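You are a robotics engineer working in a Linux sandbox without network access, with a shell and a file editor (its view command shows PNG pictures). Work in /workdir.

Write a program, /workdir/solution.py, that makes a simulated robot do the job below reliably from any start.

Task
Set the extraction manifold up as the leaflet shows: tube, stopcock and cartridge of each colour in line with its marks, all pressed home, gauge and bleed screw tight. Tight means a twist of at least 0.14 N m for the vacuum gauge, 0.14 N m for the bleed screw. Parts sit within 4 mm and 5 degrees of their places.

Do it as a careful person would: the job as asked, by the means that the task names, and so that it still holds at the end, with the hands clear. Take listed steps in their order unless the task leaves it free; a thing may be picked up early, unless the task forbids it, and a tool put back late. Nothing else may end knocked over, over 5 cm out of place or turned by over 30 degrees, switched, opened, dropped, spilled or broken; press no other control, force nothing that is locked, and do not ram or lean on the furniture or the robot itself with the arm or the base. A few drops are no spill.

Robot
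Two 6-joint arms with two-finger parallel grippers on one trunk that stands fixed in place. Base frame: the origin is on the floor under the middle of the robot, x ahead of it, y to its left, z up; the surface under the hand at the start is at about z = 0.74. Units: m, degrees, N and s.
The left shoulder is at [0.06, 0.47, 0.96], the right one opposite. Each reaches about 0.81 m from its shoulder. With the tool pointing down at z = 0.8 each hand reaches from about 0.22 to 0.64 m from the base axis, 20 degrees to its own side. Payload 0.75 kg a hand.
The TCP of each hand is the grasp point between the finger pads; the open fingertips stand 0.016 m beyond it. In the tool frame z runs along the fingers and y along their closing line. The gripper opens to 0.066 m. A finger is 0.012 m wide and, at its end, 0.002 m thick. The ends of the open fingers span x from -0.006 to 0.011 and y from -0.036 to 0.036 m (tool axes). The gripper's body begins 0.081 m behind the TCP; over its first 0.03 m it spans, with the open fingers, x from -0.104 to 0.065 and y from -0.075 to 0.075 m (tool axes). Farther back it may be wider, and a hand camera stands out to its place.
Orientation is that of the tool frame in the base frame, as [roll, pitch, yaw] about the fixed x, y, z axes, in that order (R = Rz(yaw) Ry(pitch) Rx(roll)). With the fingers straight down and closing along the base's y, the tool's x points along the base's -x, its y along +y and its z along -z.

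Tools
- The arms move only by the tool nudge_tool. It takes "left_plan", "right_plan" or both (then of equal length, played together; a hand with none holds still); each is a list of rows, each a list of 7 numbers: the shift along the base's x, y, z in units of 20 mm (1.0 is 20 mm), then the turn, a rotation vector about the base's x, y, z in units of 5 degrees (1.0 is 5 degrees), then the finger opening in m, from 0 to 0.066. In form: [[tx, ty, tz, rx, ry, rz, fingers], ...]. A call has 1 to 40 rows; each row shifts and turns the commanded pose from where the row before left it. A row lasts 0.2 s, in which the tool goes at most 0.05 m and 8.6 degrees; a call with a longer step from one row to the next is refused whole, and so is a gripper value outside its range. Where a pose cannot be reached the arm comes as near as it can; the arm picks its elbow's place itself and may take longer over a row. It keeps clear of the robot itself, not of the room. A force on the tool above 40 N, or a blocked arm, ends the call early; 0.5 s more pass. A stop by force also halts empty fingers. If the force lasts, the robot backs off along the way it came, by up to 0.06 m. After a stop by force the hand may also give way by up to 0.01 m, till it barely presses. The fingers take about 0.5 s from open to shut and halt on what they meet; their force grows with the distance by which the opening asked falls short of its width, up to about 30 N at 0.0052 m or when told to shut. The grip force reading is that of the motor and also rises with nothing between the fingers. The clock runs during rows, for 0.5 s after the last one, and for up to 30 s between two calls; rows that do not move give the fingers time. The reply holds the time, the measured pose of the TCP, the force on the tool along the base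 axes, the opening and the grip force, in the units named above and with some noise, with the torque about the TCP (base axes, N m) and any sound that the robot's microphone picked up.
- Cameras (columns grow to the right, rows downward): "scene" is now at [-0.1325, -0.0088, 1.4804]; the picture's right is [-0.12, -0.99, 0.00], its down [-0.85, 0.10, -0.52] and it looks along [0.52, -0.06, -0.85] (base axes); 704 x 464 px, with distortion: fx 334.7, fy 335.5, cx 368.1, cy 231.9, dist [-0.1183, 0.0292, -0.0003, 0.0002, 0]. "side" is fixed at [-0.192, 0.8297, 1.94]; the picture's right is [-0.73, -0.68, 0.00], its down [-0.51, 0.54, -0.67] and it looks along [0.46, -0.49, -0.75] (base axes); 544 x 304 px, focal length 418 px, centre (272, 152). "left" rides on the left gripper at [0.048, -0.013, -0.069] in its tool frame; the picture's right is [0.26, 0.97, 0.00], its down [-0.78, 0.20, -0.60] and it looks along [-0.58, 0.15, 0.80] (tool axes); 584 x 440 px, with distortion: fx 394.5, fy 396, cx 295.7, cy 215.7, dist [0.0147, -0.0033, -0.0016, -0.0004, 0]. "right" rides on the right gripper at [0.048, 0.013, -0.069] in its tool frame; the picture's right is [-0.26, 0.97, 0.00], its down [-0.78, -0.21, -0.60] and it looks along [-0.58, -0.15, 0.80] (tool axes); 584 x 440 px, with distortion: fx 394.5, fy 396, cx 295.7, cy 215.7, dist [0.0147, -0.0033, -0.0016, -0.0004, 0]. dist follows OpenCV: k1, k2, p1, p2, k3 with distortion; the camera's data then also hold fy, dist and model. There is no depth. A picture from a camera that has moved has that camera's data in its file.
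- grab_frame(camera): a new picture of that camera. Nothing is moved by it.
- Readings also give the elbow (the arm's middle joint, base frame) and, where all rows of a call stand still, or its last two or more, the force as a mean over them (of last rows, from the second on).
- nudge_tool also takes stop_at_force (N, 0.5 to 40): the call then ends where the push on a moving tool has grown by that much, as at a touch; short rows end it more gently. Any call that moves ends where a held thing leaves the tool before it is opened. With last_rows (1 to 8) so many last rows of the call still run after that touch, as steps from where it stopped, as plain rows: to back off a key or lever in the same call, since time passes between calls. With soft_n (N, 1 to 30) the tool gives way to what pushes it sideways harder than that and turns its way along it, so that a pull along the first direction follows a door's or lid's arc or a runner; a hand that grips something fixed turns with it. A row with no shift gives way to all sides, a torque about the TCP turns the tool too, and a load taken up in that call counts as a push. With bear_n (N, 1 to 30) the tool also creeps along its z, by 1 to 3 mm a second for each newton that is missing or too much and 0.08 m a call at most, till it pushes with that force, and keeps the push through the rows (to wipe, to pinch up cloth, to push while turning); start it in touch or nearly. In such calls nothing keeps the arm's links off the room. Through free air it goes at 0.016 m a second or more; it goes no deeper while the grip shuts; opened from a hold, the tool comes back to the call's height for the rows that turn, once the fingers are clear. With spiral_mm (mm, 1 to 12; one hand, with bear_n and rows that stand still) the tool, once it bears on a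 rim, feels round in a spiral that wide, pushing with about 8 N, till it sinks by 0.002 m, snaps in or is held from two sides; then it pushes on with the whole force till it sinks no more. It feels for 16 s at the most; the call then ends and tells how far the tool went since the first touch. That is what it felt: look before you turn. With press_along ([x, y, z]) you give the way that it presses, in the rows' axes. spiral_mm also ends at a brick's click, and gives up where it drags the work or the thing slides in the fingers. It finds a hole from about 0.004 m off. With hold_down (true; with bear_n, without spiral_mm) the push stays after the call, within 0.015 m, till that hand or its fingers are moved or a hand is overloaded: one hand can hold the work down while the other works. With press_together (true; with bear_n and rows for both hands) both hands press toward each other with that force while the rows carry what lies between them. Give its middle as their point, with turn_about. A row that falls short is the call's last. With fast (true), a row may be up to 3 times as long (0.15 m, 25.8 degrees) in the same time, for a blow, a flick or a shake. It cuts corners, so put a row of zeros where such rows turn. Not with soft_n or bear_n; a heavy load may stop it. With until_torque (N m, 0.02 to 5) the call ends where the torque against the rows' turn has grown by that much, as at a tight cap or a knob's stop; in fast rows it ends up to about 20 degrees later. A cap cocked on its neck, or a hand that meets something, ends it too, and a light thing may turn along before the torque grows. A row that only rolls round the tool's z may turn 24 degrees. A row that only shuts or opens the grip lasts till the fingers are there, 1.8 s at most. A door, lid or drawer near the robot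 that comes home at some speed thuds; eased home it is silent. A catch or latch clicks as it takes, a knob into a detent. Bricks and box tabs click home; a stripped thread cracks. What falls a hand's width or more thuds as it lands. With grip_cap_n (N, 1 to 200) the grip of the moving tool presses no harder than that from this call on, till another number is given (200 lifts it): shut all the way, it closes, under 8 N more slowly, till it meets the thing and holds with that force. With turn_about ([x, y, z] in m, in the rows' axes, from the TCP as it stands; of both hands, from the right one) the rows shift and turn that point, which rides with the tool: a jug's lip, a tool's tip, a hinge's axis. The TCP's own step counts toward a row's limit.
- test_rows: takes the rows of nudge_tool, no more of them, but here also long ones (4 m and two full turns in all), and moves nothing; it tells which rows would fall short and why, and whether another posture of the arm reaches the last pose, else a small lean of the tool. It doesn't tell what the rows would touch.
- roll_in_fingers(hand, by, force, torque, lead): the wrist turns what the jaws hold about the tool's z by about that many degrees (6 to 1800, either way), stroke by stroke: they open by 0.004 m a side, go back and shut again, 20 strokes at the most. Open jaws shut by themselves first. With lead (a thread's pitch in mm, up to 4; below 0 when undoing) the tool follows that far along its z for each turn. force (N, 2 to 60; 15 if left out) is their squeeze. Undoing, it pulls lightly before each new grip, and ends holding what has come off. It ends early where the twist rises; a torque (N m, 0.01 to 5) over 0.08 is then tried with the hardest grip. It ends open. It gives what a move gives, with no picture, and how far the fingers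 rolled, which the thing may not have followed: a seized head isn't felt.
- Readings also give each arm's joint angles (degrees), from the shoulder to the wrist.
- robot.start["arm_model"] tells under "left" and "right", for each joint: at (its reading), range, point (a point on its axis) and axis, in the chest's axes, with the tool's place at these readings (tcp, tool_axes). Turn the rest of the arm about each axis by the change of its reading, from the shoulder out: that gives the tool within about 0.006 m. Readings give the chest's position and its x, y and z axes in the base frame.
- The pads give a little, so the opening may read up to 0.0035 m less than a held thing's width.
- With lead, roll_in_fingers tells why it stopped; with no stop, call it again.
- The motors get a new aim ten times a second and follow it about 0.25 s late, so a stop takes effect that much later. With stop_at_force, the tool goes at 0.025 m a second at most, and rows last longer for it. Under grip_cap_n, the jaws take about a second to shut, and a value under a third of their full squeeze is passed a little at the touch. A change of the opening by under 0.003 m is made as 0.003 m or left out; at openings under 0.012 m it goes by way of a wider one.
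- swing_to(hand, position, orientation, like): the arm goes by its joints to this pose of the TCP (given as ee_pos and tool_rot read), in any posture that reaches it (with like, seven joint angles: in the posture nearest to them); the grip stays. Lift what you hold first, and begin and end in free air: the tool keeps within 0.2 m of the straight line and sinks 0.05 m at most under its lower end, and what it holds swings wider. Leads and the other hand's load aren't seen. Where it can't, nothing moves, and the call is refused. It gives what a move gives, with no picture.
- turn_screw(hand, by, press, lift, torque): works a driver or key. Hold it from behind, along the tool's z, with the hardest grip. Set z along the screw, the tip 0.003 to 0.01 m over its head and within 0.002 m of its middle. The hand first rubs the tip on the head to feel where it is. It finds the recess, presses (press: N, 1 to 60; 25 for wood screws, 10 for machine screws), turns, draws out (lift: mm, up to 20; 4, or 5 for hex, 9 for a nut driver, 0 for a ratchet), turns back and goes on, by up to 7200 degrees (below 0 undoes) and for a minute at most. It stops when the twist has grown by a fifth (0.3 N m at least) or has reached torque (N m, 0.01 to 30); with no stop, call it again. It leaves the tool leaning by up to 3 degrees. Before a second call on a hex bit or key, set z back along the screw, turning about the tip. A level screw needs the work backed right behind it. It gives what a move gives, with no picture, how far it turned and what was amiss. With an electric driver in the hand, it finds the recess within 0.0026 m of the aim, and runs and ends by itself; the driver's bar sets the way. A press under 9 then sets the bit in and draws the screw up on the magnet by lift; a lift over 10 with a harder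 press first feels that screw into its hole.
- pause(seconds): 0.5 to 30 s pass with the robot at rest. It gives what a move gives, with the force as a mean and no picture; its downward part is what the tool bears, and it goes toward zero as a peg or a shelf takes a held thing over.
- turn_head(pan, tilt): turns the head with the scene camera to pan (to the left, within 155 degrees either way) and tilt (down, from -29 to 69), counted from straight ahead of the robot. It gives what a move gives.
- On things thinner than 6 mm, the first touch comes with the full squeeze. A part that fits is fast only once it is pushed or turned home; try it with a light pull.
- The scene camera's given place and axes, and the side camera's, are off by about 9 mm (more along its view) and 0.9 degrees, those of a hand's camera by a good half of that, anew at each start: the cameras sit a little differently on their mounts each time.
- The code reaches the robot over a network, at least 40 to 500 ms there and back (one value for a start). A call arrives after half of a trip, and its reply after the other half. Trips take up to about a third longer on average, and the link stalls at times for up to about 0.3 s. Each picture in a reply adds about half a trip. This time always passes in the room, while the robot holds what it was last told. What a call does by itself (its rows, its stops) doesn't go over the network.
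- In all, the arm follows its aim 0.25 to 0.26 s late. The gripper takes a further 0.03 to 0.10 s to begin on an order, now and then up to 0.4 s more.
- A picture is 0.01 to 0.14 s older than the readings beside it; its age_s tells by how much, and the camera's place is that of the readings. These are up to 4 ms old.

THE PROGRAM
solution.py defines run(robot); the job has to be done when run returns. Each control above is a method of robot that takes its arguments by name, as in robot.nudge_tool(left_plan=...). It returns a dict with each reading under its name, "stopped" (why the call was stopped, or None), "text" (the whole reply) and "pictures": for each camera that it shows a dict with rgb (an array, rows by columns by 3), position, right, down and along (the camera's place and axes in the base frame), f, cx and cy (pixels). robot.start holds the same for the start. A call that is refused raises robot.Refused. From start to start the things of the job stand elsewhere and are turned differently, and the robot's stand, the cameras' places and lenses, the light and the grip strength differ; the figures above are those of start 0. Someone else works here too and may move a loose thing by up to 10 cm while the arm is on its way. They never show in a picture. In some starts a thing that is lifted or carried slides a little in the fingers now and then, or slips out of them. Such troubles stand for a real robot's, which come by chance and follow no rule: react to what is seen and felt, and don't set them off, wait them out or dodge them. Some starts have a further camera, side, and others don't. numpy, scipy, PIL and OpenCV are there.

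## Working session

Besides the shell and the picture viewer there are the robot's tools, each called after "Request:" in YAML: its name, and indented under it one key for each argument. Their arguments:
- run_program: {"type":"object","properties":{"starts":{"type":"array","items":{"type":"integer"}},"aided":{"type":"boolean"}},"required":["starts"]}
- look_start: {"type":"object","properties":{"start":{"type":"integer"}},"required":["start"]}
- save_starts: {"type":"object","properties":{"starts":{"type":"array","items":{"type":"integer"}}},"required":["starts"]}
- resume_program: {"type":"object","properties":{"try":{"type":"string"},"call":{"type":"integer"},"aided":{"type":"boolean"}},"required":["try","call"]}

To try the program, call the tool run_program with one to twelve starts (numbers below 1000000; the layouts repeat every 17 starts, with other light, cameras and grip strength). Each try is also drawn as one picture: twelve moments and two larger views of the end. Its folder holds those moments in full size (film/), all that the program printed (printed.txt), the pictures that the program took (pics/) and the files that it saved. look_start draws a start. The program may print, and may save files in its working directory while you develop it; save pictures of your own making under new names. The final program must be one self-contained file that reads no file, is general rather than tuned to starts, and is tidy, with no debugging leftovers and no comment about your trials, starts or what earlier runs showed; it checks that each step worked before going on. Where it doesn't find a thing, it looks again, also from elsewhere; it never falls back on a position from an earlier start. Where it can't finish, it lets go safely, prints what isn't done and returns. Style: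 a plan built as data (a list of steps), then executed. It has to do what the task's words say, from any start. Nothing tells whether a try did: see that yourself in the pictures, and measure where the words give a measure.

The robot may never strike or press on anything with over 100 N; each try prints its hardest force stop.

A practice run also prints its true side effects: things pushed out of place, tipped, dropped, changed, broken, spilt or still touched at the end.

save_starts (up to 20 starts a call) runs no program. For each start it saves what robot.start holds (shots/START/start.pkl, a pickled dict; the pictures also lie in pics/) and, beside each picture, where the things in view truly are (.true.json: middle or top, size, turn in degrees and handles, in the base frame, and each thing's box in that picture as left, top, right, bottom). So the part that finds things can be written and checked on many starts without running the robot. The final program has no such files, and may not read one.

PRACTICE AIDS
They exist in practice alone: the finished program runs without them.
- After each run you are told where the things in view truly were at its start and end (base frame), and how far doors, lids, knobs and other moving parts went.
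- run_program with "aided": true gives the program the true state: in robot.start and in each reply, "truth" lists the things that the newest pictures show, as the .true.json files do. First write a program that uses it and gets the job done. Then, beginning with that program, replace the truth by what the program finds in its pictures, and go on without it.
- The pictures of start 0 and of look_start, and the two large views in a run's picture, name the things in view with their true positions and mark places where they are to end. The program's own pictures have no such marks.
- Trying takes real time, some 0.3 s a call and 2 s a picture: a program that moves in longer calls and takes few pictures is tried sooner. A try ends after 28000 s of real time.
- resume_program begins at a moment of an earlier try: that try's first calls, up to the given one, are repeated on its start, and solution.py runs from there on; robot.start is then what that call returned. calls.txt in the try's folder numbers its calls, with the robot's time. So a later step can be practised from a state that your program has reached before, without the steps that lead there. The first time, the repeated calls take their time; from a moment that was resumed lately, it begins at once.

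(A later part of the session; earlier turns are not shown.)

```bash
cd /workdir/dev && cat p4_things.py p6_bench.py p8_racks.py t60.py
```

```text
# ----------------------------------------------------------------------------------------------
# The things on the bench (sizes in mm; each has its origin under its middle)
# ----------------------------------------------------------------------------------------------

Part = namedtuple("Part", "kind colour")
GAUGE, BLEED = Part("gauge", "black"), Part("bleed screw", "brass")
PORT_PITCH, RACK_PITCH = 34, 37
THREAD_X, THREAD_START, THREAD_END = 116, 48.5, 42.3
SEATS = {"tube": 4, "gauge": THREAD_START, "bleed screw": THREAD_START, "stopcock": 42, "cartridge": 70}
BANDS = {"tube": 62, "cartridge": 59, "stopcock": 17}
TANK_FLOOR, TANK_RIM, LID_LEGS, LID_TOP, CARRIER_TOP = 6, 95, 28, 50, 52
STACKING = {"tank": 0.0, "carrier": TANK_FLOOR * MM, "lid": (TANK_RIM - LID_LEGS) * MM}


def part_solids(part, x=0, z=0):
    """The solids of a small part whose lowest point is at x, z. A cartridge on the lid may lean a little."""
    def ring(diameter, bottom, top, look, trust=1.0):
        return Cylinder(x, 0, diameter, z + bottom, z + top, look, trust * (z < SEATS["cartridge"]))

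    if part.kind == "tube":
        return [ring(16, 4, 50, "clear", 0.5), ring(16, 50, 73.5, part.colour), ring(16, 73.5, 75, "clear", 0.2)]
    if part.kind == "cartridge":
        return [ring(4, 0, 10, "clear", 0.3), ring(16, 12, 46, "clear", 0.5), ring(16, 46, 72, part.colour),
                ring(20, 72.5, 74, "clear", 0.2)]
    if part.kind == "stopcock":
        return [ring(4, 0, 8, "white", 0.3), ring(12, 8, 26, part.colour), ring(12, 26, 36, "white"),
                box((x - 1.4, x + 1.4), (-14.6, -10.7), (z + 10.4, z + 25.5), part.colour),
                box((x - 3, x + 3), (-10.7, 0), (z + 15, z + 21), part.colour, 0)]
    if part.kind == "gauge":
        return [ring(10, 0, 17, "brass", 0), ring(40, 17, 34, "black"), ring(37.5, 34, 35, "black"),
                ring(35.8, 35, 35, "white")]
    return [ring(10, 0, 17, "brass", 0), ring(25.6, 17, 28.3, "brass"), ring(24.6, 28.3, 29, "brass")]


class Thing:
    """Something that stands on the bench, with the small parts that it holds."""

    def __init__(self, name, size, solids, probes, walls=None):
        self.name, self.size, self.solids, self.own_probes = name, size, solids, probes
        self.walls = walls
        self.holds = {}
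        self.frame = None
        self.stack = [self]
        self._models = {}

    @property
    def is_rack(self):
        return self.name.endswith("rack")

    @property
    def bulk(self):
        """What a hand must keep clear of."""
        return self.walls or self.model

    def outline(self, margin=0.0):
        """The corners of its footprint, in its own axes."""
        half = np.array(self.size[:2]) * MM / 2 + margin
        return np.array([(x * half[0], y * half[1], 0) for x, y in ((1, 1), (-1, 1), (-1, -1), (1, -1))])

    @property
    def model(self):
        key = frozenset(self.holds.items())
        if key not in self._models:
            parts = [solid for part, seat in self.holds.items() for solid in part_solids(part, *seat)]
            self._models[key] = Model(self.solids + parts)
        return self._models[key]

    @property
    def probes(self):
        """Points of the thing, with the kind of surface that shows there."""
        marks = {kind: (height, "vivid") for kind, height in BANDS.items()}
        marks.update({"gauge": (35, "white"), "bleed screw": (27, "yellow")})
        return self.own_probes + [(x, 0, z + marks[part.kind][0], marks[part.kind][1], 2)
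                                  for part, (x, z) in self.holds.items()]

    def move_to(self, frame):
        """Moves it on the map, with all that it stands on or that stands on it."""
        change = frame @ inverse(self.frame)
        for thing in self.stack:
            moved = change @ thing.frame
            thing.frame = planar(*moved[:2, 3], yaw_of(moved), thing.frame[2, 3])

    @contextmanager
    def lacking(self, part):
        """Leaves one part out for a while."""
        holds, self.holds = self.holds, {other: seat for other, seat in self.holds.items() if other != part}
        try:
            yield
        finally:
            self.holds = holds

    def seat(self, part):
        x, z = self.holds[part]
        return pose((x * MM, 0, z * MM))


def grid(xs, ys, zs, kind, weight=1.0):
    return [(x, y, z, kind, weight) for x in xs for y in ys for z in zs]


def make_tank():
    """Each glass surface tints what lies behind it, so the tank is made of thin sheets."""
    def sheet(level):
        return level - 0.05, level

    solids = [box(279.4, 77.4, (-2, TANK_RIM), "glass edges"), box(268.4, 66, (7, TANK_RIM), "glass edges"),
              box(268.4, 66, sheet(7), "glass", 0)]
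    for side in (1, -1):
        for x, y, bottom in ((139.7, 38.7, -2), (134.2, 33, 7)):
            solids += [box(2 * x, sheet(side * y), (bottom, TANK_RIM), "glass", 0),
                       box(sheet(side * x), 2 * y, (bottom, TANK_RIM), "glass", 0)]
        solids += [box(279.4, (side * 33, side * 38.7), sheet(TANK_RIM), "glass", 0),
                   box((side * 134.2, side * 139.7), 66, sheet(TANK_RIM), "glass", 0)]
    probes = grid((-132, -90, -45, 0, 45, 90, 132), (-33, 33), (8, 48, 87), "tinted")
    walls = [box(280, (side * 33, side * 39), (0, TANK_RIM), "glass", 0) for side in (1, -1)]
    walls += [box((side * 134, side * 140), 78, (0, TANK_RIM), "glass", 0) for side in (1, -1)]
    return Thing("tank", (280, 78, TANK_RIM), solids, probes, Model(walls))


def make_carrier():
    solids = [box(265, 62, (0, 4), "white"), box(244, 38, (47, CARRIER_TOP), "white"),
              box(170, 32, (4, 20), "grey", 0)]
    solids += [Cylinder(side * 108, 0, 14, 4, 84, "white") for side in (1, -1)]
    probes = grid((-112, -88, -51, -17, 17, 51, 88, 112), (-13, 0, 13), (CARRIER_TOP,), "white", 0.4)
    probes += grid((-125, 125), (-24, 24), (4,), "white", 0.5)
    for index, colour in enumerate(COLOURS):
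        x = (index - 2) * PORT_PITCH
        solids += [Cylinder(x, 0, 17.5, CARRIER_TOP, CARRIER_TOP, "grey", 0.4),
                   box((x - 9, x + 9), (-19.1, -11.5), (47, CARRIER_TOP + 0.1), colour)]
        probes += [(x, -15, CARRIER_TOP, colour, 2), (x, 0, CARRIER_TOP, "dark", 0.6)]
    return Thing("carrier", (265, 62, 84), solids, probes)


def make_lid():
    solids = [box(280, 78, (30, 38), "white"), box(279, 77, (LID_LEGS, 30), "black", 0),
              box(265, 26, (38, LID_TOP), "white"), box((132, 152), 6, (41, 47), "brass", 0)]
    solids += [Cylinder(x, y, 8, 1, LID_LEGS, "black", 0.5) for x in (-129, 129) for y in (-28, 28)]
    solids += [Cylinder(x, 0, 11, LID_TOP, LID_TOP, "grey", 0.5) for x in (-THREAD_X, THREAD_X)]
    probes = grid((-130, -95, 95, 130), (-30, 30), (38,), "white") + grid((-51, -17, 17, 51), (0, 30), (44,), "white")
    for index, colour in enumerate(COLOURS):
        x = (index - 2) * PORT_PITCH
        solids += [Cylinder(x, -26, 16.8, 38, 38, colour), Cylinder(x, 0, 4.6, LID_TOP, LID_TOP, "dark", 0.3)]
        probes.append((x, -26, 38, colour, 3))
    return Thing("lid", (304, 78, LID_TOP), solids, probes)


def make_leaflet():
    """A board that leans back from the front edge of its footprint."""
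    board = Hull([(x, y, z) for x in (-212, 212) for y, z in ((-80, 0), (80, 257), (80, 0))], "white", 0)
    probes = []
    for share in (0.04, 0.3, 0.6, 0.96):
        y, z = 160 * share - 80, round(257 * share)
        probes += grid((-200, -140, -70, 0, 70, 140, 200), (y,), (z,), "white")
        probes += grid((-226, 226), (y,), (z,), "white", -1)
    probes += grid((-200, -100, 0, 100, 200), (-92,), (0,), "white", -1)
    probes += grid((-200, -100, 0, 100, 200), (88,), (272,), "white", -1)
    return Thing("leaflet", (424, 160, 257), [board], probes)


# For each kind of rack: its length, width and height, and how high above the bench its parts stand.
RACKS = {"tube": (190, 44, 30, 4), "cartridge": (190, 44, 34, 4), "stopcock": (190, 48, 16, 8),
         "screw": (130, 56, 18, 10)}


def make_rack(kind, colours=COLOURS):
    length, width, height, foot = RACKS[kind]
    xs, ys = np.linspace(-1, 1, 6) * (length / 2 - 6), (6 - width / 2, width / 2 - 6)
    probes = grid(xs, ys, (3, height), "dark", 0.5)
    probes += grid((-length / 2 - 12, length / 2 + 12), (0,), (height // 2,), "dark", -1)
    rack = Thing(kind + " rack", (length, width, height), [box(length, width, (0, height), "dark")], probes)
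    if kind == "screw":
        rack.holds = {BLEED: (-33, foot), GAUGE: (33, foot)}
    else:
        rack.holds = {Part(kind, colour): ((index - 2) * RACK_PITCH, foot) for index, colour in enumerate(colours)}
    return rack
# ----------------------------------------------------------------------------------------------
# The map of the bench
# ----------------------------------------------------------------------------------------------

MAP_CENTRE, MAP_REACH, MAP_CELL = np.array([0.5, 0.0]), np.array([0.4, 0.75]), 5 * MM


def silhouette(picture, thing, grow):
    """The pixels that a thing may cover."""
    pixels = picture.project(apply(thing.frame, thing.model.corners)).clip(-2000, 2000)
    mask = np.zeros(picture.colours.shape[:2], np.uint8)
    cv2.fillConvexPoly(mask, cv2.convexHull(np.rint(pixels).astype(np.int32)), 1)
    return cv2.dilate(mask, np.ones((2 * grow + 1, 2 * grow + 1))) > 0


class Bench:
    """Where the things stand, and on which cells of the map there is ground for them."""

    def __init__(self, robot):
        self.robot = robot
        self.tank, self.carrier, self.lid, self.leaflet = make_tank(), make_carrier(), make_lid(), make_leaflet()
        self.racks = [make_rack(kind) for kind in RACKS]
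        self.ground = None

    @property
    def things(self):
        """All that is not in a hand."""
        return [t for t in (self.tank, self.carrier, self.lid, *self.racks, self.leaflet) if t.frame is not None]

    def picture(self):
        return Picture(self.robot.grab_frame(camera="scene")["pictures"]["scene"])

    def survey(self):
        """Finds all things in the scene camera's picture; returns those that it doesn't find."""
        picture = self.picture()
        kinds = kinds_in(picture)
        bare, missing = kinds["bench"].copy(), []
        for group in ([self.lid], [self.tank], [self.carrier], list(self.racks), [self.leaflet]):
            while group:
                (score, frame), thing = max(((self._search(picture, kinds, t), t) for t in group), key=lambda f: f[0][0])
                group.remove(thing)
                thing.frame = frame
                if score < 0.3:
                    missing.append(thing)
                elif thing is not self.leaflet:
                    bare[silhouette(picture, thing, 3)] = 1
                    for image in kinds.values():
                        image[silhouette(picture, thing, 0)] = 0
        xs, ys = [np.arange(c - r, c + r, MAP_CELL) for c, r in zip(MAP_CENTRE, MAP_REACH)]
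        pixels = picture.project(np.stack(np.meshgrid(xs, ys, [BENCH], indexing="ij"), -1)[:, :, 0])
        ground = ((picture.sample(pixels, bare) > 0.5) & picture.shows(pixels)).astype(np.uint8)
        self.ground = cv2.erode(cv2.medianBlur(ground, 3), np.ones((5, 5)))
        return missing

    def locate(self, thing):
        """Looks round the place of a thing with the scene camera, and follows it on the map if it has moved."""
        picture = self.picture()
        kinds = kinds_in(picture)
        for other in self.things:
            if other not in thing.stack + [self.leaflet, self.tank]:
                for image in kinds.values():
                    image[silhouette(picture, other, 0)] = 0
        score, frame = search_bench(picture, kinds, thing.probes, thing.frame[:2, 3], (0.14, 0.14),
                                    yaw_of(thing.frame) + np.arange(-40, 41, 2), 3 * MM, 1, thing.frame[2, 3])[0]
        log('LOCATE', thing.name, score, fmt(frame))  #D
        if score > 0.3 and np.linalg.norm(apply(frame, thing.outline()) - apply(thing.frame, thing.outline()), axis=1).max() > 0.025:
            thing.move_to(frame)

    def _search(self, picture, kinds, thing):
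        if thing is self.leaflet:
            return search_bench(picture, kinds, thing.probes, (0.8, 0), (0.2, 0.4), np.arange(-120, -59, 3), 6 * MM, 1)[0]
        yaws = np.arange(0, 360, 4) if thing in (self.lid, self.carrier) else np.arange(-180, 0, 4)
        score, frame = search_bench(picture, kinds, thing.probes, (0.48, 0), (0.3, 0.58), yaws, 4 * MM, 1)[0]
        return search_bench(picture, kinds, thing.probes, frame[:2, 3], (0.01, 0.01),
                            yaw_of(frame) + np.arange(-5, 6), 1.5 * MM, 1)[0]
# ----------------------------------------------------------------------------------------------
# The survey: what the racks hold, and how far the arms are off their readings
# ----------------------------------------------------------------------------------------------

ARM_DOUBT = np.r_[np.radians([0.8, 0.3, 0.3, 3.0, 2.0, 2.5]), np.array([4, 4, 3]) * MM]
MAP_DOUBT = np.array([12 * MM, 12 * MM, 2.5])
Sighting = namedtuple("Sighting", "hand readings thing in_tool")


def shown(picture, kinds, frame, points, kind):
    """For each row of points of a thing (mm), how much of it looks like a kind of surface."""
    pixels = picture.project(apply(frame, np.array(points) * MM))
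    return (picture.sample(pixels, kinds[kind]) * picture.shows(pixels)).mean(1)


def read_rack(picture, kinds, others, kind, rough):
    """Takes the rack for one of this kind; returns how well that holds, the rack and its fit."""
    rack = make_rack(kind)
    frame = search_bench(picture, kinds, rack.probes, rough[:2, 3], (0.045, 0.045),
                         yaw_of(rough) + np.arange(-10, 11, 2), 2 * MM, 1)[0][1]
    slots, certainty = (np.arange(5) - 2) * RACK_PITCH, 1.0
    for _ in range(2):
        if kind != "screw":
            band = [[(x + dx, 0, RACKS[kind][3] + BANDS[kind] + dz) for dx in (-3, 0, 3) for dz in (-5, -2, 2, 5)]
                    for x in slots]
            evidence = np.array([shown(picture, kinds, frame, band, colour) for colour in COLOURS]).T
            order = linear_sum_assignment(-evidence)[1]
            rack, certainty = make_rack(kind, [COLOURS[k] for k in order]), np.sort(evidence[range(5), order])[1]
        fit = Fit(picture, rack.model, others, frame, **ROUGH_LOOK)
        frame = fit.frame
    if kind == "stopcock":
        handles = [[(x, -13, z) for z in (20, 23, 26)] for x in slots]
        certainty = min(certainty, shown(picture, kinds, frame, handles, "vivid").mean())
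    return sound(fit) * (certainty > 0.3) * fit.support, rack, fit


def inspect_rack(hand, rack):
    """Learns from close by what a rack holds; returns the rack as it is, and where it is seen."""
    place = rack.frame[:3, 3] + UP * 0.6 * rack.model.corners[:, 2].max()
    facing = hand.bearing(place) + wrap(2 * (yaw_of(rack.frame) + 90 - hand.bearing(place))) / 2
    turned = rack.frame @ planar(0, 0, 180)
    guesses = [("screw", rack.frame), ("screw", turned)] if GAUGE in rack.holds else [
        ("tube", rack.frame), ("cartridge", rack.frame), ("stopcock", rack.frame), ("stopcock", turned)]
    for swing, tilt, distance in ((0, 25, 0.235), (20, 15, 0.27), (-20, 30, 0.25)):
        hand.travel(hand.view(place, facing + swing, tilt, distance), within=10 * MM)
        picture = hand.picture()
        kinds, others = kinds_in(picture), hand.scene(rack.model)
        (score, read, fit), frame = max(((read_rack(picture, kinds, others, *guess), guess[1]) for guess in guesses),
                                        key=lambda found: found[0][0])
        if score > 0.7:
            read.frame = frame
            hand.bench.racks[hand.bench.racks.index(rack)] = read
            return read, fit.frame
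    raise Lost(rack)


class Survey:
    """Finds the errors of both arms and the places of things that best fit all sightings of those things."""

    def __init__(self, hands):
        self.hands, self.sightings, self.rough = hands, [], {}

    def record(self, hand, thing, seen):
        if np.linalg.norm((seen - thing.frame)[:2, 3]) > 35 * MM:
            self.sightings = [sighting for sighting in self.sightings if sighting.thing is not thing]
            self.rough[thing] = planar(*seen[:2, 3], yaw_of(seen), BENCH)
        self.rough.setdefault(thing, thing.frame)
        self.sightings.append(Sighting(hand, hand.joints - hand.offsets, thing, inverse(hand.tool) @ seen))
        best = least_squares(self._misfit, np.zeros(18 + 3 * len(self.rough)), loss="soft_l1", f_scale=3)
        errors, frames = self._unpack(best.x)
        for other, error in errors.items():
            other.correct(error[:6], error[6:])
        for other, frame in frames.items():
            other.frame = frame
        log('CAL', hand.side, np.degrees(hand.offsets).round(2), (hand.shift * 1e3).round(1), 'res', best.fun[-6:].round(1), 'rms %.2f' % best.fun[len(best.x):].std())  #D

    def _unpack(self, unknowns):
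        changes = unknowns[18:].reshape(-1, 3) * MAP_DOUBT
        return (dict(zip(self.hands, unknowns[:18].reshape(2, 9) * ARM_DOUBT)),
                {thing: frame @ planar(*change) for (thing, frame), change in zip(self.rough.items(), changes)})

    def _misfit(self, unknowns):
        errors, frames = self._unpack(unknowns)
        misfits = [unknowns]
        for hand, readings, thing, in_tool in self.sightings:
            tool = pose(errors[hand][6:] - hand.shift) @ hand.linkage.tool(readings + errors[hand][:6])
            off = inverse(frames[thing]) @ tool @ in_tool
            misfits += [off[:3, 3] / MM, 3 * np.degrees(turn_vector(off[:3, :3]))]
        return np.concatenate(misfits)

    def circle(self, hand, thing):
        """Sights one thing from several sides."""
        for swing, tilt in ((-80, 20), (-35, 0), (35, 35), (80, 15)):
            place = thing.frame[:3, 3] + UP * 0.04
            view = hand.view(place, hand.bearing(place) + swing, tilt, 0.24)
            if np.isfinite(hand.strain(view)) and hand.clearance([view], hand_points(WIDEST)) > 0.04:
                hand.travel(view, within=15 * MM)
                fit = hand.find(hand.picture(), thing, manner=ROUGH_LOOK)
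                if fit and fit.support > 0.6:
                    self.record(hand, thing, fit.frame)
# offline: plan each layout with noise, then the real choose() for every errand
from fl import *
import sys
M=pickle.load(open('maps.pkl','rb')); Hand.calibrate=lambda s,d:None
class Rb: start=pickle.load(open('/workdir/shots/0/start.pkl','rb'))
def sim(s,seed):
    rng=np.random.default_rng(seed*100+s); crew=Crew(Rb); b=crew.bench; b.ground=cv2.erode(M[s][0],np.ones((5,5)))
    b.racks=[make_rack(k,[COLOURS[i] for i in rng.permutation(5)]) for k in RACKS]
    for t,f in zip([b.tank,b.carrier,b.lid,*b.racks,b.leaflet],M[s][1]): t.frame=f.copy()
    o=[]
    def shift(self,tank,wall,fr):
        o.append('%s%.0f/%.0f'%(self.side[0],1e3*np.linalg.norm((fr[-1]-fr[0])[:2,3]),yaw_of(inverse(fr[0])@fr[-1]))); tank.move_to(fr[-1]@planar(*rng.normal(0,(.006,.006,1.5))))
    Fitter.shift_tank=shift; Fitter.park=lambda s:None
    def fetch(self,c): self.choice=c; c.errand.source.frame=None
    def down(self): self.choice.errand.source.frame=free_spot(b,self,self.choice.grip); o.append('ASIDE')
    Fitter.fetch=fetch; Fitter.set_down=down
    try:
        for ph in PHASES:
            crew.bring_tank(ph[0])
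            for kind in ph:
                worst=[0,99,0]
                while errands_for(b)[kind]:
                    c=crew.choose(errands_for(b)[kind]); e=c.errand; h=c.hand
                    with e.source.lacking(e.part):
                        P=hand_points(HANDLING[kind].opening*MM); T=[e.source.frame@c.start@c.grip,e.target.frame@c.seat@c.grip]
                        cl=min(h.clearance([t],P) for t in T) if e.part else .099
                    worst=[max(worst[0],c.cost),min(worst[1],cl*1e3),max(worst[2],h.stretch(lift(e.entry)@T[1]),h.stretch(T[0]))]
                    if e.part: del e.source.holds[e.part]; e.target.holds[e.part]=tuple(e.seat[[0,2],3]/MM-(0,6.2*(e.part in (GAUGE,BLEED))))
                    else: e.source.frame=b.tank.frame@e.seat; e.source.stack=b.tank.stack; b.tank.stack.append(e.source)
                if worst[0]>0.2 or worst[1]<4.5 or worst[2]>.955: o.append('%s[%.2f %.0fmm %.3f]'%(kind[:4],*worst))
    except Trouble as t: o.append(str(t))
    print(s,*o,flush=True)
for s in map(int,sys.argv[2:] or range(17)): sim(s,int(sys.argv[1]))
```

```bash
cd /workdir/dev && cat p2_solids.py p3_vision.py
```

```text
# ----------------------------------------------------------------------------------------------
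# Solid models
# ----------------------------------------------------------------------------------------------

# How each material looks, as a multiple of the bench's red, green and blue, and how opaque it is.
LOOKS = {
    "white": (1.20, 1.27, 1.42, 1.0),
    "grey": (0.60, 0.63, 0.70, 1.0),
    "dark": (0.41, 0.45, 0.54, 1.0),
    "black": (0.22, 0.23, 0.27, 1.0),
    "finger": (0.16, 0.17, 0.19, 1.0),
    "brass": (0.80, 0.62, 0.17, 1.0),
    "clear": (0.62, 0.68, 0.78, 0.65),
    "glass": (0.62, 0.82, 0.85, 0.14),
    "glass edges": (1.0, 1.0, 1.0, 0.0),
    "red": (1.10, 0.38, 0.40, 1.0),
    "yellow": (1.30, 1.18, 0.40, 1.0),
    "green": (0.42, 0.88, 0.60, 1.0),
    "blue": (0.42, 0.65, 1.38, 1.0),
    "purple": (0.72, 0.52, 1.18, 1.0),
}
SIDE_LIGHT = np.array([0.56, 0.53, 0.48])
EDGE_SPACING = 1.25 * MM


class Hull:
    """A convex solid with flat faces. trust tells how far a fit may rely on its edges."""

    def __init__(self, corners, look, trust=1.0):
        self.corners, self.look, self.trust = np.array(corners, float) * MM, look, trust
        hull = ConvexHull(self.corners)
        self.planes = hull.equations[np.unique(hull.equations.round(5), axis=0, return_index=True)[1]]
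        self.lines = sorted(
            tuple(sorted(set(hull.simplices[face]) & set(hull.simplices[other])))
            for face, others in enumerate(hull.neighbors) for other in others
            if face < other and hull.equations[face, :3] @ hull.equations[other, :3] < 0.95)

    def edges(self):
        points, tangents = [], []
        for first, second in self.lines:
            start, span = self.corners[first], self.corners[second] - self.corners[first]
            count = int(np.linalg.norm(span) / EDGE_SPACING - 0.33)
            points.append(start + np.outer((np.arange(count) + 1) / (count + 1), span))
            tangents.append(np.tile(unit(span), (count, 1)))
        return np.vstack(points), np.vstack(tangents)


class Cylinder:
    """An upright cylinder; one of no height is a printed disc or the mouth of a hole."""

    def __init__(self, x, y, diameter, bottom, top, look, trust=1.0):
        self.flat = top == bottom
        top += 0.05 * self.flat
        self.shape = np.array([x, y, diameter / 2, bottom, top]) * MM
        self.look, self.trust = look, trust
        x, y, radius = x * MM, y * MM, diameter / 2 * MM
        self.corners = np.array([(x + radius * np.cos(a), y + radius * np.sin(a), z * MM)
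                                 for a in np.arange(8) * np.pi / 4 for z in (bottom, top)])

    def edges(self):
        x, y, radius, bottom, top = self.shape
        count = 24 if radius > 5.3 * MM else 12
        angles = np.arange(count) * 2 * np.pi / count
        outward = np.column_stack([np.cos(angles), np.sin(angles), 0 * angles])
        heights = (top,) if self.flat else (bottom, top)
        return (np.vstack([(x, y, z) + radius * outward for z in heights]),
                np.vstack([np.cross(UP, outward)] * len(heights)))

    def outline(self, eye):
        """Points on the two lines that bound the cylinder as seen from the eye."""
        x, y, radius, bottom, top = self.shape
        count = int((top - bottom) / (1.5 * MM) - 0.33)
        toward = np.arctan2(eye[1] - y, eye[0] - x)
        spread = np.arccos(min(1.0, radius / (np.hypot(eye[0] - x, eye[1] - y) + 1e-9)))
        return np.array([(x + radius * np.cos(a), y + radius * np.sin(a), z)
                         for a in (toward - spread, toward + spread)
                         for z in np.linspace(bottom, top, max(count, 0) + 2)[1:-1]]).reshape(-1, 3)


def box(xs, ys, zs, look, trust=1.0):
    """A box between the given limits in mm; a single number stands for a width about zero."""
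    xs, ys, zs = [(-v / 2, v / 2) if np.isscalar(v) else v for v in (xs, ys, zs)]
    return Hull([(x, y, z) for x in xs for y in ys for z in zs], look, trust)


class Model:
    """Solids that are fixed to one another."""

    def __init__(self, solids):
        self.solids = solids
        self.rounds = [s for s in solids if isinstance(s, Cylinder)]
        hulls = [s for s in solids if isinstance(s, Hull)]
        self.shapes = np.array([s.shape for s in self.rounds]).reshape(-1, 5)
        most = max([len(s.planes) for s in hulls], default=1)
        self.planes = np.array([np.resize(s.planes, (most, 4)) for s in hulls]).reshape(-1, most, 4)
        self.looks = np.array([LOOKS[s.look] for s in self.rounds + hulls])
        self.corners = np.vstack([s.corners for s in solids])
        self.fixed_edges = [(*s.edges(), s) for s in solids if s.trust]

    def edges(self, eye):
        """Points, tangents, trust and glassiness of all edges that may show from the eye."""
        found = list(self.fixed_edges)
        for solid in self.rounds:
            if solid.trust:
                points = solid.outline(eye)
                found.append((points, np.tile(UP, (len(points), 1)), solid))
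        counts = [len(f[0]) for f in found]
        return (np.vstack([f[0] for f in found]), np.vstack([f[1] for f in found]),
                np.repeat([f[2].trust for f in found], counts),
                np.repeat([f[2].look.startswith("glass") for f in found], counts))

    def gap(self, points):
        """How far each point is from the nearest solid, at least."""
        sideways = np.linalg.norm(points[:, None, :2] - self.shapes[:, :2], axis=2) - self.shapes[:, 2]
        rounds = np.maximum(sideways, np.maximum(self.shapes[:, 3] - points[:, 2:], points[:, 2:] - self.shapes[:, 4]))
        hulls = (self.planes[..., :3] @ points.T + self.planes[..., 3:]).max(1).T
        return np.hstack([rounds, hulls]).min(1)

    def hits(self, eye, rays):
        """Distance to each solid along each ray (infinite for a miss), and whether it is hit from above."""
        with np.errstate(divide="ignore", invalid="ignore"):
            offset = eye[:2] - self.shapes[:, :2]
            flat = (rays[:, :2] ** 2).sum(1)[:, None] + 1e-12
            half = rays[:, :2] @ offset.T
            root = np.sqrt(half ** 2 - flat * ((offset ** 2).sum(1) - self.shapes[:, 2] ** 2))
            low, high = [(self.shapes[:, k] - eye[2]) / rays[:, 2:] for k in (3, 4)]
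            side, cap = (-half - root) / flat, np.minimum(low, high)
            enter, leave = np.maximum(side, cap), np.minimum((-half + root) / flat, np.maximum(low, high))
            round_hits = np.where((enter < leave) & (enter > 0), enter, np.inf)
            round_tops = (cap > side) & (rays[:, 2:] < 0)
            slope = (rays @ self.planes[..., :3].reshape(-1, 3).T).reshape(len(rays), *self.planes.shape[:2])
            reach = -(self.planes[..., :3] @ eye + self.planes[..., 3]) / slope
            entries = np.where(slope < 0, reach, -np.inf)
            enter, leave = entries.max(2), np.where(slope > 0, reach, np.inf).min(2)
            hull_hits = np.where((enter < leave) & (enter > 0), enter, np.inf)
            hull_tops = self.planes[np.arange(len(self.planes)), entries.argmax(2), 2] > 0.8
        return np.hstack([round_hits, hull_hits]), np.hstack([round_tops, hull_tops])


def trace(scene, eye, rays, reach=None):
    """The colour that each ray meets in a scene of (model, pose) pairs, and how much light gets
    as far as reach."""
    distances, tops, looks = [], [], []
    for model, frame in scene:
        distance, top = model.hits(apply(inverse(frame), eye), rays @ frame[:3, :3])
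        met = np.isfinite(distance).any(0)
        distances.append(distance[:, met])
        tops.append(top[:, met])
        looks.append(model.looks[met])
    distances, tops, looks = np.hstack(distances), np.hstack(tops), np.vstack(looks)
    order = np.argsort(distances, 1)[:, :9]
    distances, tops = np.take_along_axis(distances, order, 1), np.take_along_axis(tops, order, 1)
    opacity = looks[order, 3] * np.isfinite(distances)
    colours = looks[order, :3] * np.where((tops | (opacity < 1))[..., None], 1.0, SIDE_LIGHT)
    through = np.cumprod(np.column_stack([np.ones(len(rays)), 1 - opacity]), 1)
    colour = (colours * (opacity * through[:, :-1])[..., None]).sum(1) + through[:, -1:]
    if reach is None:
        return colour
    return colour, np.prod(1 - opacity * (distances < reach[:, None] - 0.4 * MM), 1)


# ----------------------------------------------------------------------------------------------
# Pictures, and fitting models to them
# ----------------------------------------------------------------------------------------------

def tones(colours):
    """Brightness, green against red and blue against green, as logarithms."""
    logs = np.log(np.maximum(colours, 0) + 0.08)
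    return np.stack([np.log(np.maximum(colours.mean(-1), 0) + 0.08),
                     logs[..., 1] - logs[..., 0], logs[..., 2] - logs[..., 1]], -1)


def bench_colour(pixels):
    """The commonest warm, bright colour among the pixels."""
    pixels = pixels.reshape(-1, 3)
    level = pixels.mean(1)
    pixels = pixels[(level > 0.55 * np.percentile(level, 90)) & (pixels.max(1) < 252)] + 1
    casts = np.log(pixels[:, 1:] / pixels[:, :2])
    counts, reds, blues = np.histogram2d(*casts.T, bins=100, range=[(-0.6, 0.4)] * 2)
    counts = cv2.GaussianBlur(counts, (0, 0), 1.2)
    peaks = np.argwhere((counts == cv2.dilate(counts, np.ones((5, 5)))) & (counts > 0.25 * counts.max()))
    red, blue = peaks[np.argmin(peaks.sum(1))]
    near = np.hypot(casts[:, 0] - reds[red] - 0.005, casts[:, 1] - blues[blue] - 0.005) < 0.03
    return np.median(pixels[near], 0)


class Picture:
    """A picture with its lens and the camera's pose; colours are multiples of the bench's."""

    def __init__(self, data, frame=None, bench=None):
        axes = np.column_stack([data["right"], data["down"], data["along"]])
        self.frame = pose(data["position"], Rotation.from_matrix(axes).as_matrix()) if frame is None else frame
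        self.focal = np.array([data["f"], data.get("fy", data["f"])])
        self.centre = np.array([data["cx"], data["cy"]])
        self.distortion = np.array(data.get("dist", np.zeros(5)), float)
        rgb = np.asarray(data["rgb"], np.float32)
        self.size = np.array(rgb.shape[1::-1])
        small = cv2.blur(rgb, (3, 3))[::3, ::3].reshape(-1, 3)
        self.bench = bench_colour(small) if bench is None else bench
        ratios = small / self.bench
        bare = (np.abs(tones(ratios)[:, 1:]).max(1) < 0.035) & (ratios.mean(1) > 0.5)
        level = np.median(ratios[bare]) if bare.mean() > 0.04 else np.percentile(ratios.mean(1), 90) / 1.1
        self.colours = (rgb / (self.bench * level)).astype(np.float32)

    @property
    def eye(self):
        return self.frame[:3, 3]

    def project(self, points):
        """Pixels of points; those behind or far beside the camera land far outside the picture."""
        seen = (points - self.eye) @ self.frame[:3, :3]
        depth = np.maximum(seen[..., 2], 1e-6)
        x, y = np.clip(seen[..., 0] / depth, -9, 9), np.clip(seen[..., 1] / depth, -9, 9)
        k1, k2, p1, p2, k3 = self.distortion
        square = np.minimum(x * x + y * y, 2.5)
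        radial = 1 + square * (k1 + square * (k2 + square * k3))
        bent = np.stack([x * radial + 2 * p1 * x * y + p2 * (square + 2 * x * x),
                         y * radial + 2 * p2 * x * y + p1 * (square + 2 * y * y)], -1)
        return bent * self.focal + self.centre - 0.5

    def rays(self, pixels):
        lens = np.array([[self.focal[0], 0, self.centre[0]], [0, self.focal[1], self.centre[1]], [0, 0, 1]])
        flat = cv2.undistortPoints(np.asarray(pixels, float).reshape(-1, 1, 2) + 0.5, lens, self.distortion)
        return unit(np.column_stack([flat[:, 0], np.ones(len(flat))])) @ self.frame[:3, :3].T

    def shows(self, pixels, margin=0):
        return ((pixels > margin) & (pixels < self.size - 1 - margin)).all(-1)

    def sample(self, pixels, image=None):
        pixels = pixels.astype(np.float32)
        return cv2.remap(self.colours if image is None else image, pixels[..., 0], pixels[..., 1],
                         cv2.INTER_LINEAR, borderMode=cv2.BORDER_REPLICATE)


class Matches:
    """The edges of a model that should show in a picture, and where they are found in it."""

    def __init__(self, picture, model, frame, others, search):
        self.picture = picture
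        points, tangents, trust, glass = model.edges(apply(inverse(frame), picture.eye))
        placed = apply(frame, points)
        pixels = picture.project(placed)
        along = picture.project(placed + tangents @ frame[:3, :3].T * MM) - pixels
        scale = np.linalg.norm(along, axis=1)
        stride = np.ceil(4.0 / (scale * EDGE_SPACING / MM + 1e-6)).clip(1, 99).astype(int)
        index = np.flatnonzero(picture.shows(pixels, 5) & (np.arange(len(points)) % stride == 0))
        self.count = 0
        if len(index):
            index, sides = self._showing(index, placed, pixels, unit(along), glass, [(model, frame)] + others)
            self.count = len(index)
        self.index, self.points, self.trust = index, points[index], trust[index]
        self.normals = unit(along[index]) @ np.array([[0.0, 1.0], [-1.0, 0.0]])
        self.pixels = pixels[index]
        self.shifts = self.steps = np.zeros((0, 2 * search + 1))
        if self.count:
            self.shifts, self.steps = self._search(sides, glass[index], search)

    def _showing(self, index, placed, pixels, along, glass, scene):
        """Keeps the edge points that are in sight and have a clear, lone step of colour."""
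        picture = self.picture
        away = placed[index] - picture.eye
        reach = np.linalg.norm(away, axis=1)
        index = index[trace(scene, picture.eye, away / reach[:, None], reach)[1] > 0.4]
        if not len(index):
            return index, None
        normals = along[index] @ np.array([[0.0, 1.0], [-1.0, 0.0]])
        probes = pixels[index, None] + np.array([-2.2, -0.5, 0.5, 2.2])[:, None] * normals[:, None]
        sides = tones(trace(scene, picture.eye, picture.rays(probes))).reshape(-1, 4, 3)
        weights = np.array([1.0, 4.0, 3.0])
        step = np.linalg.norm((sides[:, 2] - sides[:, 1]) * weights, axis=1)
        clutter = sum(np.linalg.norm((sides[:, a] - sides[:, b]) * weights, axis=1) for a, b in ((0, 1), (2, 3)))
        keep = (step > np.where(glass[index], 0.08, 0.12)) & (clutter < 0.4 * step)
        return index[keep], sides[keep, 1:3]

    def _search(self, sides, glass, search):
        """The steps of colour along each normal: where they lie, and how like the expected one they are."""
        offsets = np.arange(-search - 4, search + 5)
        along = self.normals @ np.array([[0.0, 1.0], [-1.0, 0.0]])
        line = self.pixels[:, None] + offsets[:, None] * self.normals[:, None]
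        spread = np.where(glass, 2.0, 1.0)[:, None, None] * along[:, None]
        profile = np.mean([self.picture.sample(line + k * spread) for k in (-1.5, -0.5, 0.5, 1.5)], 0)
        profile = cv2.sepFilter2D(profile, -1, np.array([0.25, 0.5, 0.25]), np.ones(1))
        shades, expected = tones(profile), sides[:, 1] - sides[:, 0]
        tint = cv2.sepFilter2D(shades[..., 1], -1, np.array([-1.0, -1.0, 0, 1.0, 1.0]), np.ones(1))
        strength = np.where(glass[:, None], (tint * np.sign(expected[:, 1:2]))[:, 1:-1],
                            np.linalg.norm(profile[:, 2:] - profile[:, :-2], axis=2))[:, 2:-2]
        before, peak, after = strength[:, :-2], strength[:, 1:-1], strength[:, 2:]
        left, right = shades[:, 2:-6], shades[:, 6:-2]
        size = np.linalg.norm(expected[:, 1:], axis=1, keepdims=True)
        grain = 0.02 * (np.exp(-sides[..., 0].min(1, keepdims=True)) - 0.8)
        slack = np.column_stack([0.22 + 0.4 * np.abs(expected[:, 0]),
                                 0.02 + 0.4 * size + grain, 0.03 + 0.4 * size + grain])
        cost = (((right - left - 0.85 * expected[:, None]) / slack[:, None]) ** 2).sum(2)
        for seen, side in ((left, sides[:, 0]), (right, sides[:, 1])):
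            vivid = np.linalg.norm(side[:, 1:], axis=1, keepdims=True)
            slack = np.array([0.6, 0.05, 0.07]) + np.array([0, 0.45, 0.45]) * (vivid + 0.3 * size + 2 * grain)
            cost += np.minimum((((seen - side[:, None]) / slack[:, None]) ** 2).sum(2), 5)
        faint = np.where(glass, 0.03, 0.05)[:, None]
        quality = np.exp(-cost / 6) * np.maximum(peak, 0) ** 2 / (peak ** 2 + faint ** 2)
        quality *= (peak >= before) & (peak > after)
        within = (0.5 * (after - before) / np.maximum(2 * peak - before - after, 1e-6)).clip(-0.5, 0.5)
        return offsets[4:-4] + within, quality

    def predict(self, frame):
        """How many pixels each edge shifts along its normal if the model stands at frame."""
        return ((self.picture.project(apply(frame, self.points)) - self.pixels) * self.normals).sum(1)


class Fit:
    """The pose of a model that best explains the edges in a picture with other things in it.

    The pose may leave the guess by about slack = (mm along x, y, z, degrees about x, y, z), about the
    pivot and in the given axes of the model. Edges are searched for within fewer and fewer pixels.
    """

    def __init__(self, picture, model, others, guess, slack, pivot=(0, 0, 0), searches=(24, 8, 4), axes=np.eye(3)):
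        self.guess, self.pivot = guess, np.asarray(pivot, float)
        root = np.kron(np.eye(2), axes) / np.r_[np.array(slack[:3]) * MM, np.radians(slack[3:])]
        self.stiffness = root @ root.T
        self.change = np.zeros(6)
        for search in searches:
            self.matches = Matches(picture, model, self.frame, others, search)
            if search > 6 and self.matches.steps.any():
                self._vote(search)
            for tolerance in np.geomspace(1.0 + search / 6, 0.7 + search / 16, 4):
                self._improve(tolerance)
        self._judge()

    def _moved(self, change):
        rotation = turn(change[3:])
        return self.guess @ pose(self.pivot + change[:3] - rotation @ self.pivot, rotation)

    @property
    def frame(self):
        return self._moved(self.change)

    def _linearise(self):
        shifts = self.matches.predict(self.frame)
        moved = [self.matches.predict(self._moved(self.change + 1e-6 * axis)) for axis in np.eye(6)]
        return shifts, (np.column_stack(moved) - shifts[:, None]) / 1e-6

    def _nearest(self, shifts, tolerance):
        """For each edge, how far the likeliest step lies from it, and how good that step is."""
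        errors = shifts[:, None] - self.matches.shifts
        best = np.argmax(self.matches.steps / (1 + (errors / (2 * tolerance)) ** 2), 1)[:, None]
        return np.take_along_axis(errors, best, 1)[:, 0], np.take_along_axis(self.matches.steps, best, 1)[:, 0]

    def _vote(self, search):
        """Draws poses from handfuls of steps and takes the one that the most telling edges agree with."""
        slopes, steps, trust = self._linearise()[1], self.matches.steps, self.matches.trust
        spread = np.linalg.inv(slopes.T @ (slopes * trust[:, None]) / 4 + self.stiffness)
        say = np.sqrt(((slopes @ spread) * slopes).sum(1)) * trust
        chances = (steps ** 2 * say[:, None]).ravel()
        drawn = np.random.default_rng(0).choice(chances.size, (1500, 8), p=chances / chances.sum())
        chosen, shifts = slopes[drawn // steps.shape[1]], self.matches.shifts.ravel()[drawn][..., None]
        across = chosen.transpose(0, 2, 1) / 2
        changes = np.linalg.solve(across @ chosen + self.stiffness,
                                  across @ shifts - (self.stiffness @ self.change)[:, None])[..., 0]
        changes[0] = 0
        width = 0.8 + search / 16
        near = cv2.GaussianBlur(steps, (0, 0), width, sigmaY=0.01, borderType=cv2.BORDER_CONSTANT) * 2.5 * width
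        near = np.pad(np.minimum(near, steps.max(1, keepdims=True)), ((0, 0), (1, 1)))
        columns = np.rint(changes @ slopes.T).astype(int).clip(-search - 1, search + 1) + search + 1
        strain = (((self.change + changes) @ self.stiffness) * (self.change + changes)).sum(1)
        self.change = self.change + changes[np.argmax(near[np.arange(len(say)), columns] @ say / say.sum() - 0.004 * strain)]

    def _improve(self, tolerance):
        shifts, slopes = self._linearise()
        errors, quality = self._nearest(shifts, tolerance)
        weights = quality * self.matches.trust / (1 + (errors / tolerance) ** 2) ** 2 / (2 * tolerance) ** 2
        self.information = slopes.T @ (slopes * weights[:, None]) + self.stiffness
        self.change = self.change - np.linalg.solve(
            self.information, slopes.T @ (weights * errors) + self.stiffness @ self.change)

    def _judge(self):
        """support is the share of the expected edges that are where the model puts them, weakest the
        same for the direction with the least of it, and doubt how far the pivot may be off."""
        shifts, slopes = self._linearise()
        errors, quality = self._nearest(shifts, 1.0)
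        trust = self.matches.trust
        agreed = trust * (np.abs(errors) < 1.5) * (quality > 0.12)
        expected, found = [slopes.T @ (slopes * share[:, None]) / 20 + self.stiffness for share in (trust, agreed)]
        self.support = agreed.sum() / (trust.sum() + 5)
        self.weakest = min(np.linalg.eigvals(np.linalg.solve(expected, found)).real.min(), self.support)
        self.doubt = np.sqrt(np.trace(np.linalg.inv(self.information)[:3, :3]))


def ramp(values, start, end):
    return np.clip((values - start) / (end - start), 0, 1)


def kinds_in(picture):
    """For each kind of surface, how much each pixel looks like it (0 to 1)."""
    shades = tones(cv2.GaussianBlur(picture.colours, (0, 0), 0.7))
    level, green, blue = np.exp(shades[..., 0]) - 0.08, shades[..., 1], shades[..., 2]
    neutral = tones(np.array(LOOKS["white"][:3]))[1:] / 2
    cast = shades[..., 1:] - neutral
    vivid = ramp(np.linalg.norm(cast, axis=2), 0.15, 0.45) * ramp(level, 0.16, 0.26)
    kinds = {}
    for name in COLOURS:
        kinds[name] = vivid * ramp(unit(cast) @ unit(tones(np.array(LOOKS[name][:3]))[1:] - neutral), 0.72, 0.9)
    kinds["vivid"] = np.max([kinds[name] for name in COLOURS], 0)
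    kinds["dark"] = ramp(level, 0.7, 0.5) * (1 - vivid)
    kinds["white"] = ramp(blue, 0.04, 0.09) * ramp(level, 0.75, 0.95) * (1 - vivid)
    kinds["tinted"] = ramp(green, 0.012, 0.04) * ramp(level, 0.6, 0.75) * ramp(blue - green, 0.04, 0.01) * (1 - vivid)
    kinds["bench"] = ramp(green, 0.04, 0.02) * ramp(blue, 0.08, 0.04) * ramp(level, 0.55, 0.7) * (1 - vivid)
    return {name: image.astype(np.float32) for name, image in kinds.items()}


def search_bench(picture, kinds, probes, centre, reach, yaws, cell, wanted=3, base=BENCH):
    """The likeliest poses, with scores, of a thing that stands within reach = (x, y) of the centre.

    Probes are (x, y, z in mm, kind of surface, weight) in the thing's own axes.
    """
    margin = int(np.ceil(max(np.hypot(p[0], p[1]) for p in probes) * MM / cell)) + 1
    counts = [int(r / cell) for r in reach]
    xs, ys = [c + np.arange(-n - margin, n + margin + 1) * cell for c, n in zip(centre, counts)]
    grid = np.stack(np.meshgrid(xs, ys, indexing="ij"), -1)
    layers = {}
    for height in {p[2] for p in probes}:
        pixels = picture.project(np.dstack([grid, np.full(grid.shape[:2], base + height * MM)]))
        for kind in {p[3] for p in probes if p[2] == height}:
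            layers[height, kind] = picture.sample(pixels, kinds[kind]) * picture.shows(pixels)
    scores = np.zeros((len(yaws), 2 * counts[0] + 1, 2 * counts[1] + 1), np.float32)
    offsets = np.array([p[:3] for p in probes]) * MM
    for score, yaw in zip(scores, yaws):
        for (i, j, _), probe in zip(np.rint(apply(planar(0, 0, yaw), offsets) / cell).astype(int) + margin, probes):
            score += probe[4] * layers[probe[2], probe[3]][i:i + score.shape[0], j:j + score.shape[1]]
    scores /= sum(p[4] for p in probes if p[4] > 0)
    best = scores.max(0)
    found = []
    for _ in range(wanted):
        i, j = np.unravel_index(best.argmax(), best.shape)
        found.append((best[i, j], planar(xs[i + margin], ys[j + margin], yaws[scores[:, i, j].argmax()], base)))
        cv2.circle(best, (int(j), int(i)), int(0.025 / cell), -9, -1)
    return found


def fingers(opening):
    """Both fingers in the tool's axes."""
    solids = []
    for side in (1, -1):
        inner = opening / MM / 2 - 0.1
        tip = [(x, side * (inner + y), 16) for x in (-1.5, 8.5) for y in (0, 1.7)]
        knee = [(x, side * (inner + y), -29) for x in (-17.6, 17.6) for y in (4.45, 21.3)]
        root = [(x, side * (inner + y), z) for x, z in ((-19, -29), (19, -27), (30, -37), (30, -60), (-28, -60))
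                for y in (4, 26)]
        solids += [Hull(tip + knee, "finger"), Hull(root, "finger", 0)]
    return Model(solids)
```

```bash
cd /workdir/dev && cat fl.py s.sh l.sh x.sh xrun.py ed.py mk.sh t56.py; ls /workdir/runs | tail -20; df -h /workdir | tail -1; time python t60.py 1
```

```text
# loader for fits.pkl: L=Run('030_start0'); L.fits ; L.picture(rec)
from dv import *
import re
G={'__name__':'sol'}
load('p1_base.py','p2_solids.py','p3_vision.py','p4_things.py','p5_arm.py','p6_bench.py','p7_hand.py','p8_racks.py','p9_plan.py','p10_fitter.py','p11_crew.py',g=G)
G.update(log=lambda *a:None, fmt=lambda f:'', rel=lambda *a:None, truth=lambda *a:None, checkpoint=lambda c:None)
globals().update({k:v for k,v in G.items() if not k.startswith('__')})
class U(pickle.Unpickler):
    def persistent_load(self,p): return None if p=='robot' else G[p]
class Run:
    def __init__(s,n):
        s.d=rundir(n); s.fits=U(open(s.d+'/fits.pkl','rb')).load()
        s.files=sorted([f for f in glob.glob(s.d+'/pics/*.png') if '/000_' not in f],key=lambda f:int(re.search(r'(\d+)_[^/]*$',f).group(1)))
    def by(s,n): return [r for r in s.fits if r['n']==n]
    def data(s,k):
        f=s.files[k]; d=json.load(open(f[:-4]+'.json')); d['rgb']=np.array(Image.open(f).convert('RGB')); return d
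    def raw(s,n): return s.data(s.by(n)[0]['k'])['rgb'][::-1,::-1]
    def picture(s,r): return Picture(s.data(r['k']),r['frame'],r['bench'])
    def ck(s,c): return U(open(s.d+'/ck%d.pkl'%c,'rb')).load()[0]
def draw(pic,model,frame,box,sc=4,gamma=0.7):
    """raw crop (unflipped box x0,y0,x1,y1 in flipped coordinates) with all model edge points"""
    im=np.clip(pic.colours*pic.bench*(170/pic.bench.mean()),0,255); im=(255*(im/255)**gamma).astype('uint8')[::-1,::-1]
    x0,y0,x1,y1=box; im=np.ascontiguousarray(cv2.resize(im[y0:y1,x0:x1],None,fx=sc,fy=sc,interpolation=cv2.INTER_CUBIC))
    if model is not None:
        px=pic.size-1-pic.project(apply(frame,model.edges(apply(inverse(frame),pic.eye))[0]))
        for p in px: cv2.circle(im,tuple(int(v) for v in ((p-(x0,y0)+0.5)*sc-0.5)*16),22,(0,255,255),-1,cv2.LINE_AA,4)
    return im
def around(pic,model,frame,m=14):
    px=pic.size-1-pic.project(apply(frame,model.corners)); lo=np.maximum(px.min(0)-m,0).astype(int); hi=np.minimum(px.max(0)+m,pic.size).astype(int)
    return (*lo,*hi)
#!/bin/bash
# s.sh run-prefix : short summary of every start of a run
for d in /workdir/runs/$1*/; do echo "== $(basename $d)"; grep -E "${2:-TROUBLE|CRASH|DONE|SNAP|NIP|stopped|thud|crack|MOVE}" $d/log.txt | grep -v 'torque grew' | sed -E 's/ +/ /g; s/\[ /[/g; s/ [0-9]+s\]/]/; s/\|-?0.0 -?0.0//g; s/ 740.0//g' | cut -c1-${W:-200}; done
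#!/bin/bash
# l.sh run [from-regex] [n lines] [filter-out]
f=$(ls -d /workdir/runs/$1*/ | tail -1)log.txt
sed -n "/${2:-.}/,\$p" $f | grep -vE "${4:-miss|read_rack}" | head -${3:-60} | sed -E 's/ +/ /g; s/\[ /[/g; s/ [0-9]+s\]/]/' | cut -c1-${W:-210}
#!/bin/bash
# x.sh exp.py run call -> experiment solution.py
cd /workdir/dev; echo "RESUME = '$(ls -d /workdir/runs/$2*/ | tail -1)ck$3.pkl'" > /tmp/cfg.py
./mk.sh $(ls p[0-9]_*.py p1[0-9]_*.py | sort -V) dbg.py /tmp/cfg.py $1 xrun.py
class _P(_pk.Pickler):
    def persistent_id(self, o):
        if isinstance(o, Spy): return "robot"
        if isinstance(o, type) and globals().get(o.__name__) is o: return o.__name__
def checkpoint(crew): pass
def run(robot):
    robot = Spy(robot)
    class U(_pk.Unpickler):
        def persistent_load(self, p): return robot if p == 'robot' else globals()[p]
    crew, s = U(open(RESUME, 'rb')).load(); _S.update(s, grabs=0)
    try: experiment(crew)
    except Exception:
        import traceback; log('CRASH', traceback.format_exc()[-700:])
    _P(open('fits.pkl', 'wb')).dump(_REC)
def sub(fn,a,b,n=1):
    s=open('/workdir/dev/'+fn).read(); assert a in s,(fn,a); open('/workdir/dev/'+fn,'w').write(s.replace(a,b) if n==0 else s.replace(a,b,n))
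def cut(fn,a,b,new):
    s=open('/workdir/dev/'+fn).read(); i=s.index(a); j=s.index(b,i) if b else len(s); open('/workdir/dev/'+fn,'w').write(s[:i]+new+s[j:])
#!/bin/bash
# mk.sh parts... -> solution.py
cd /workdir/dev; python - "$@" <<'P'
import sys
open('/workdir/solution.py','w').write('\n\n\n'.join(open(p).read().strip('\n') for p in sys.argv[1:])+'\n')
P
python -m py_compile /workdir/solution.py
import re,sys,glob,numpy as np
for d in sorted(sum([glob.glob('/workdir/runs/%s*/log.txt'%a) for a in sys.argv[1:]],[])):
    print(d.split('/')[-2]); row=None
    for l in open(d):
        m=re.search(r'===== (\w+ (?:stopcock|cartridge)) (\w)\w+ cost (\S+) tilt (\d+)',l)
        if '=====' in l or 'DONE' in l:
            if row: print(' ',row[0],' '.join(row[1]),'| end',row[2])
            row=['%-16s %s t%s'%(m[1],m[2],m[4]),[],''] if m else None; continue
        if not row: continue
        m=re.search(r'\] load \((\S+) (\S+) (\S+)\|(\S+) (\S+) ',l)
        if m: z=float(m[3]); row[1].append('(%s,%s)%s'%(m[1],m[2],m[3])); fresh=True
        m=re.search(r'TRUE .* in lid \[\s*(\S+)\s+(\S+)\s+(\S+)\s*\] yaw (\S+) tilts (\S+) (\S+)',l)
        if m:
            if row[1] and row[1][-1][0]=='(' and '/' not in row[1][-1]: row[1][-1]+='/%d'%(float(m[3])-(127 if 'stopcock' in row[0] else 174))
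            row[2]='tilt %s'%m[6]+(' yaw %s'%m[4] if 'stopcock' in row[0] else '')
        m=re.search(r'PUSH (\d+) (\w)',l)
        if m: row[1].append('P'+m[1]+('!' if m[2]=='T' else ''))
        if 'TUG risen' in l: row[1].append('TUG')
        if 'TOP ' in l: row[1].append('TOP')
    if row: print(' ',row[0],' '.join(row[1]),'| end',row[2])
023_start4
023_start5
023_start9
024_start2
025_start2
026_start2
027_start2
028_start2
029_start2
030_start0
030_start2
030_start4
031_start2
032_start2
033_start2
034_start0
035_start18
035_start20
035_start24
035_start25
/dev/vda        252G  4.0G   78G   5% /
0 r72/10 tube[0.27 3mm 0.960] stop[0.17 4mm 0.930] cart[0.28 3mm 0.925]
1 ASIDE ASIDE there is no way to bring the tank within reach
2 r144/70 tube[0.11 4mm 0.920]
3 ASIDE l45/50 tube[0.09 3mm 0.923] r100/50 cart[0.22 6mm 0.929]
4 r189/0 tube[0.15 3mm 0.920]
5 r117/0 carr[0.26 99mm 0.909] tube[0.23 3mm 0.944] l72/-70 lid[0.23 99mm 0.939] stop[0.22 6mm 0.964] cart[0.20 3mm 0.920]
6 r100/-0 tube[0.09 4mm 0.932] r85/30
7 l63/-10 carr[0.30 99mm 0.940] l100/-30 tube[0.17 3mm 0.921] stop[0.28 4mm 0.954]
8 ASIDE ASIDE l72/0 l165/-20 r100/0 cart[0.25 3mm 0.927]
9 r126/10 r0/30
10 r156/-30 tube[0.17 3mm 0.921]
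11 l126/-90 l134/0 stop[0.25 2mm 0.936] cart[0.23 4mm 0.915]
12 ASIDE l184/20 tube[0.13 4mm 0.923] stop[0.20 5mm 0.925]
13 l113/-30 l108/-60 stop[0.33 4mm 0.959]
14 r117/60 tube[0.09 4mm 0.938] r63/30
15 r228/40 carr[0.20 99mm 0.883] tube[0.17 3mm 0.938] lid[0.22 99mm 0.923] stop[0.47 5mm 0.979] cart[0.24 6mm 0.944]
16 l200/-40 tube[0.16 4mm 0.935] stop[0.21 6mm 0.948]
real	1m2.968s
user	1m2.722s
sys	0m0.232s
```

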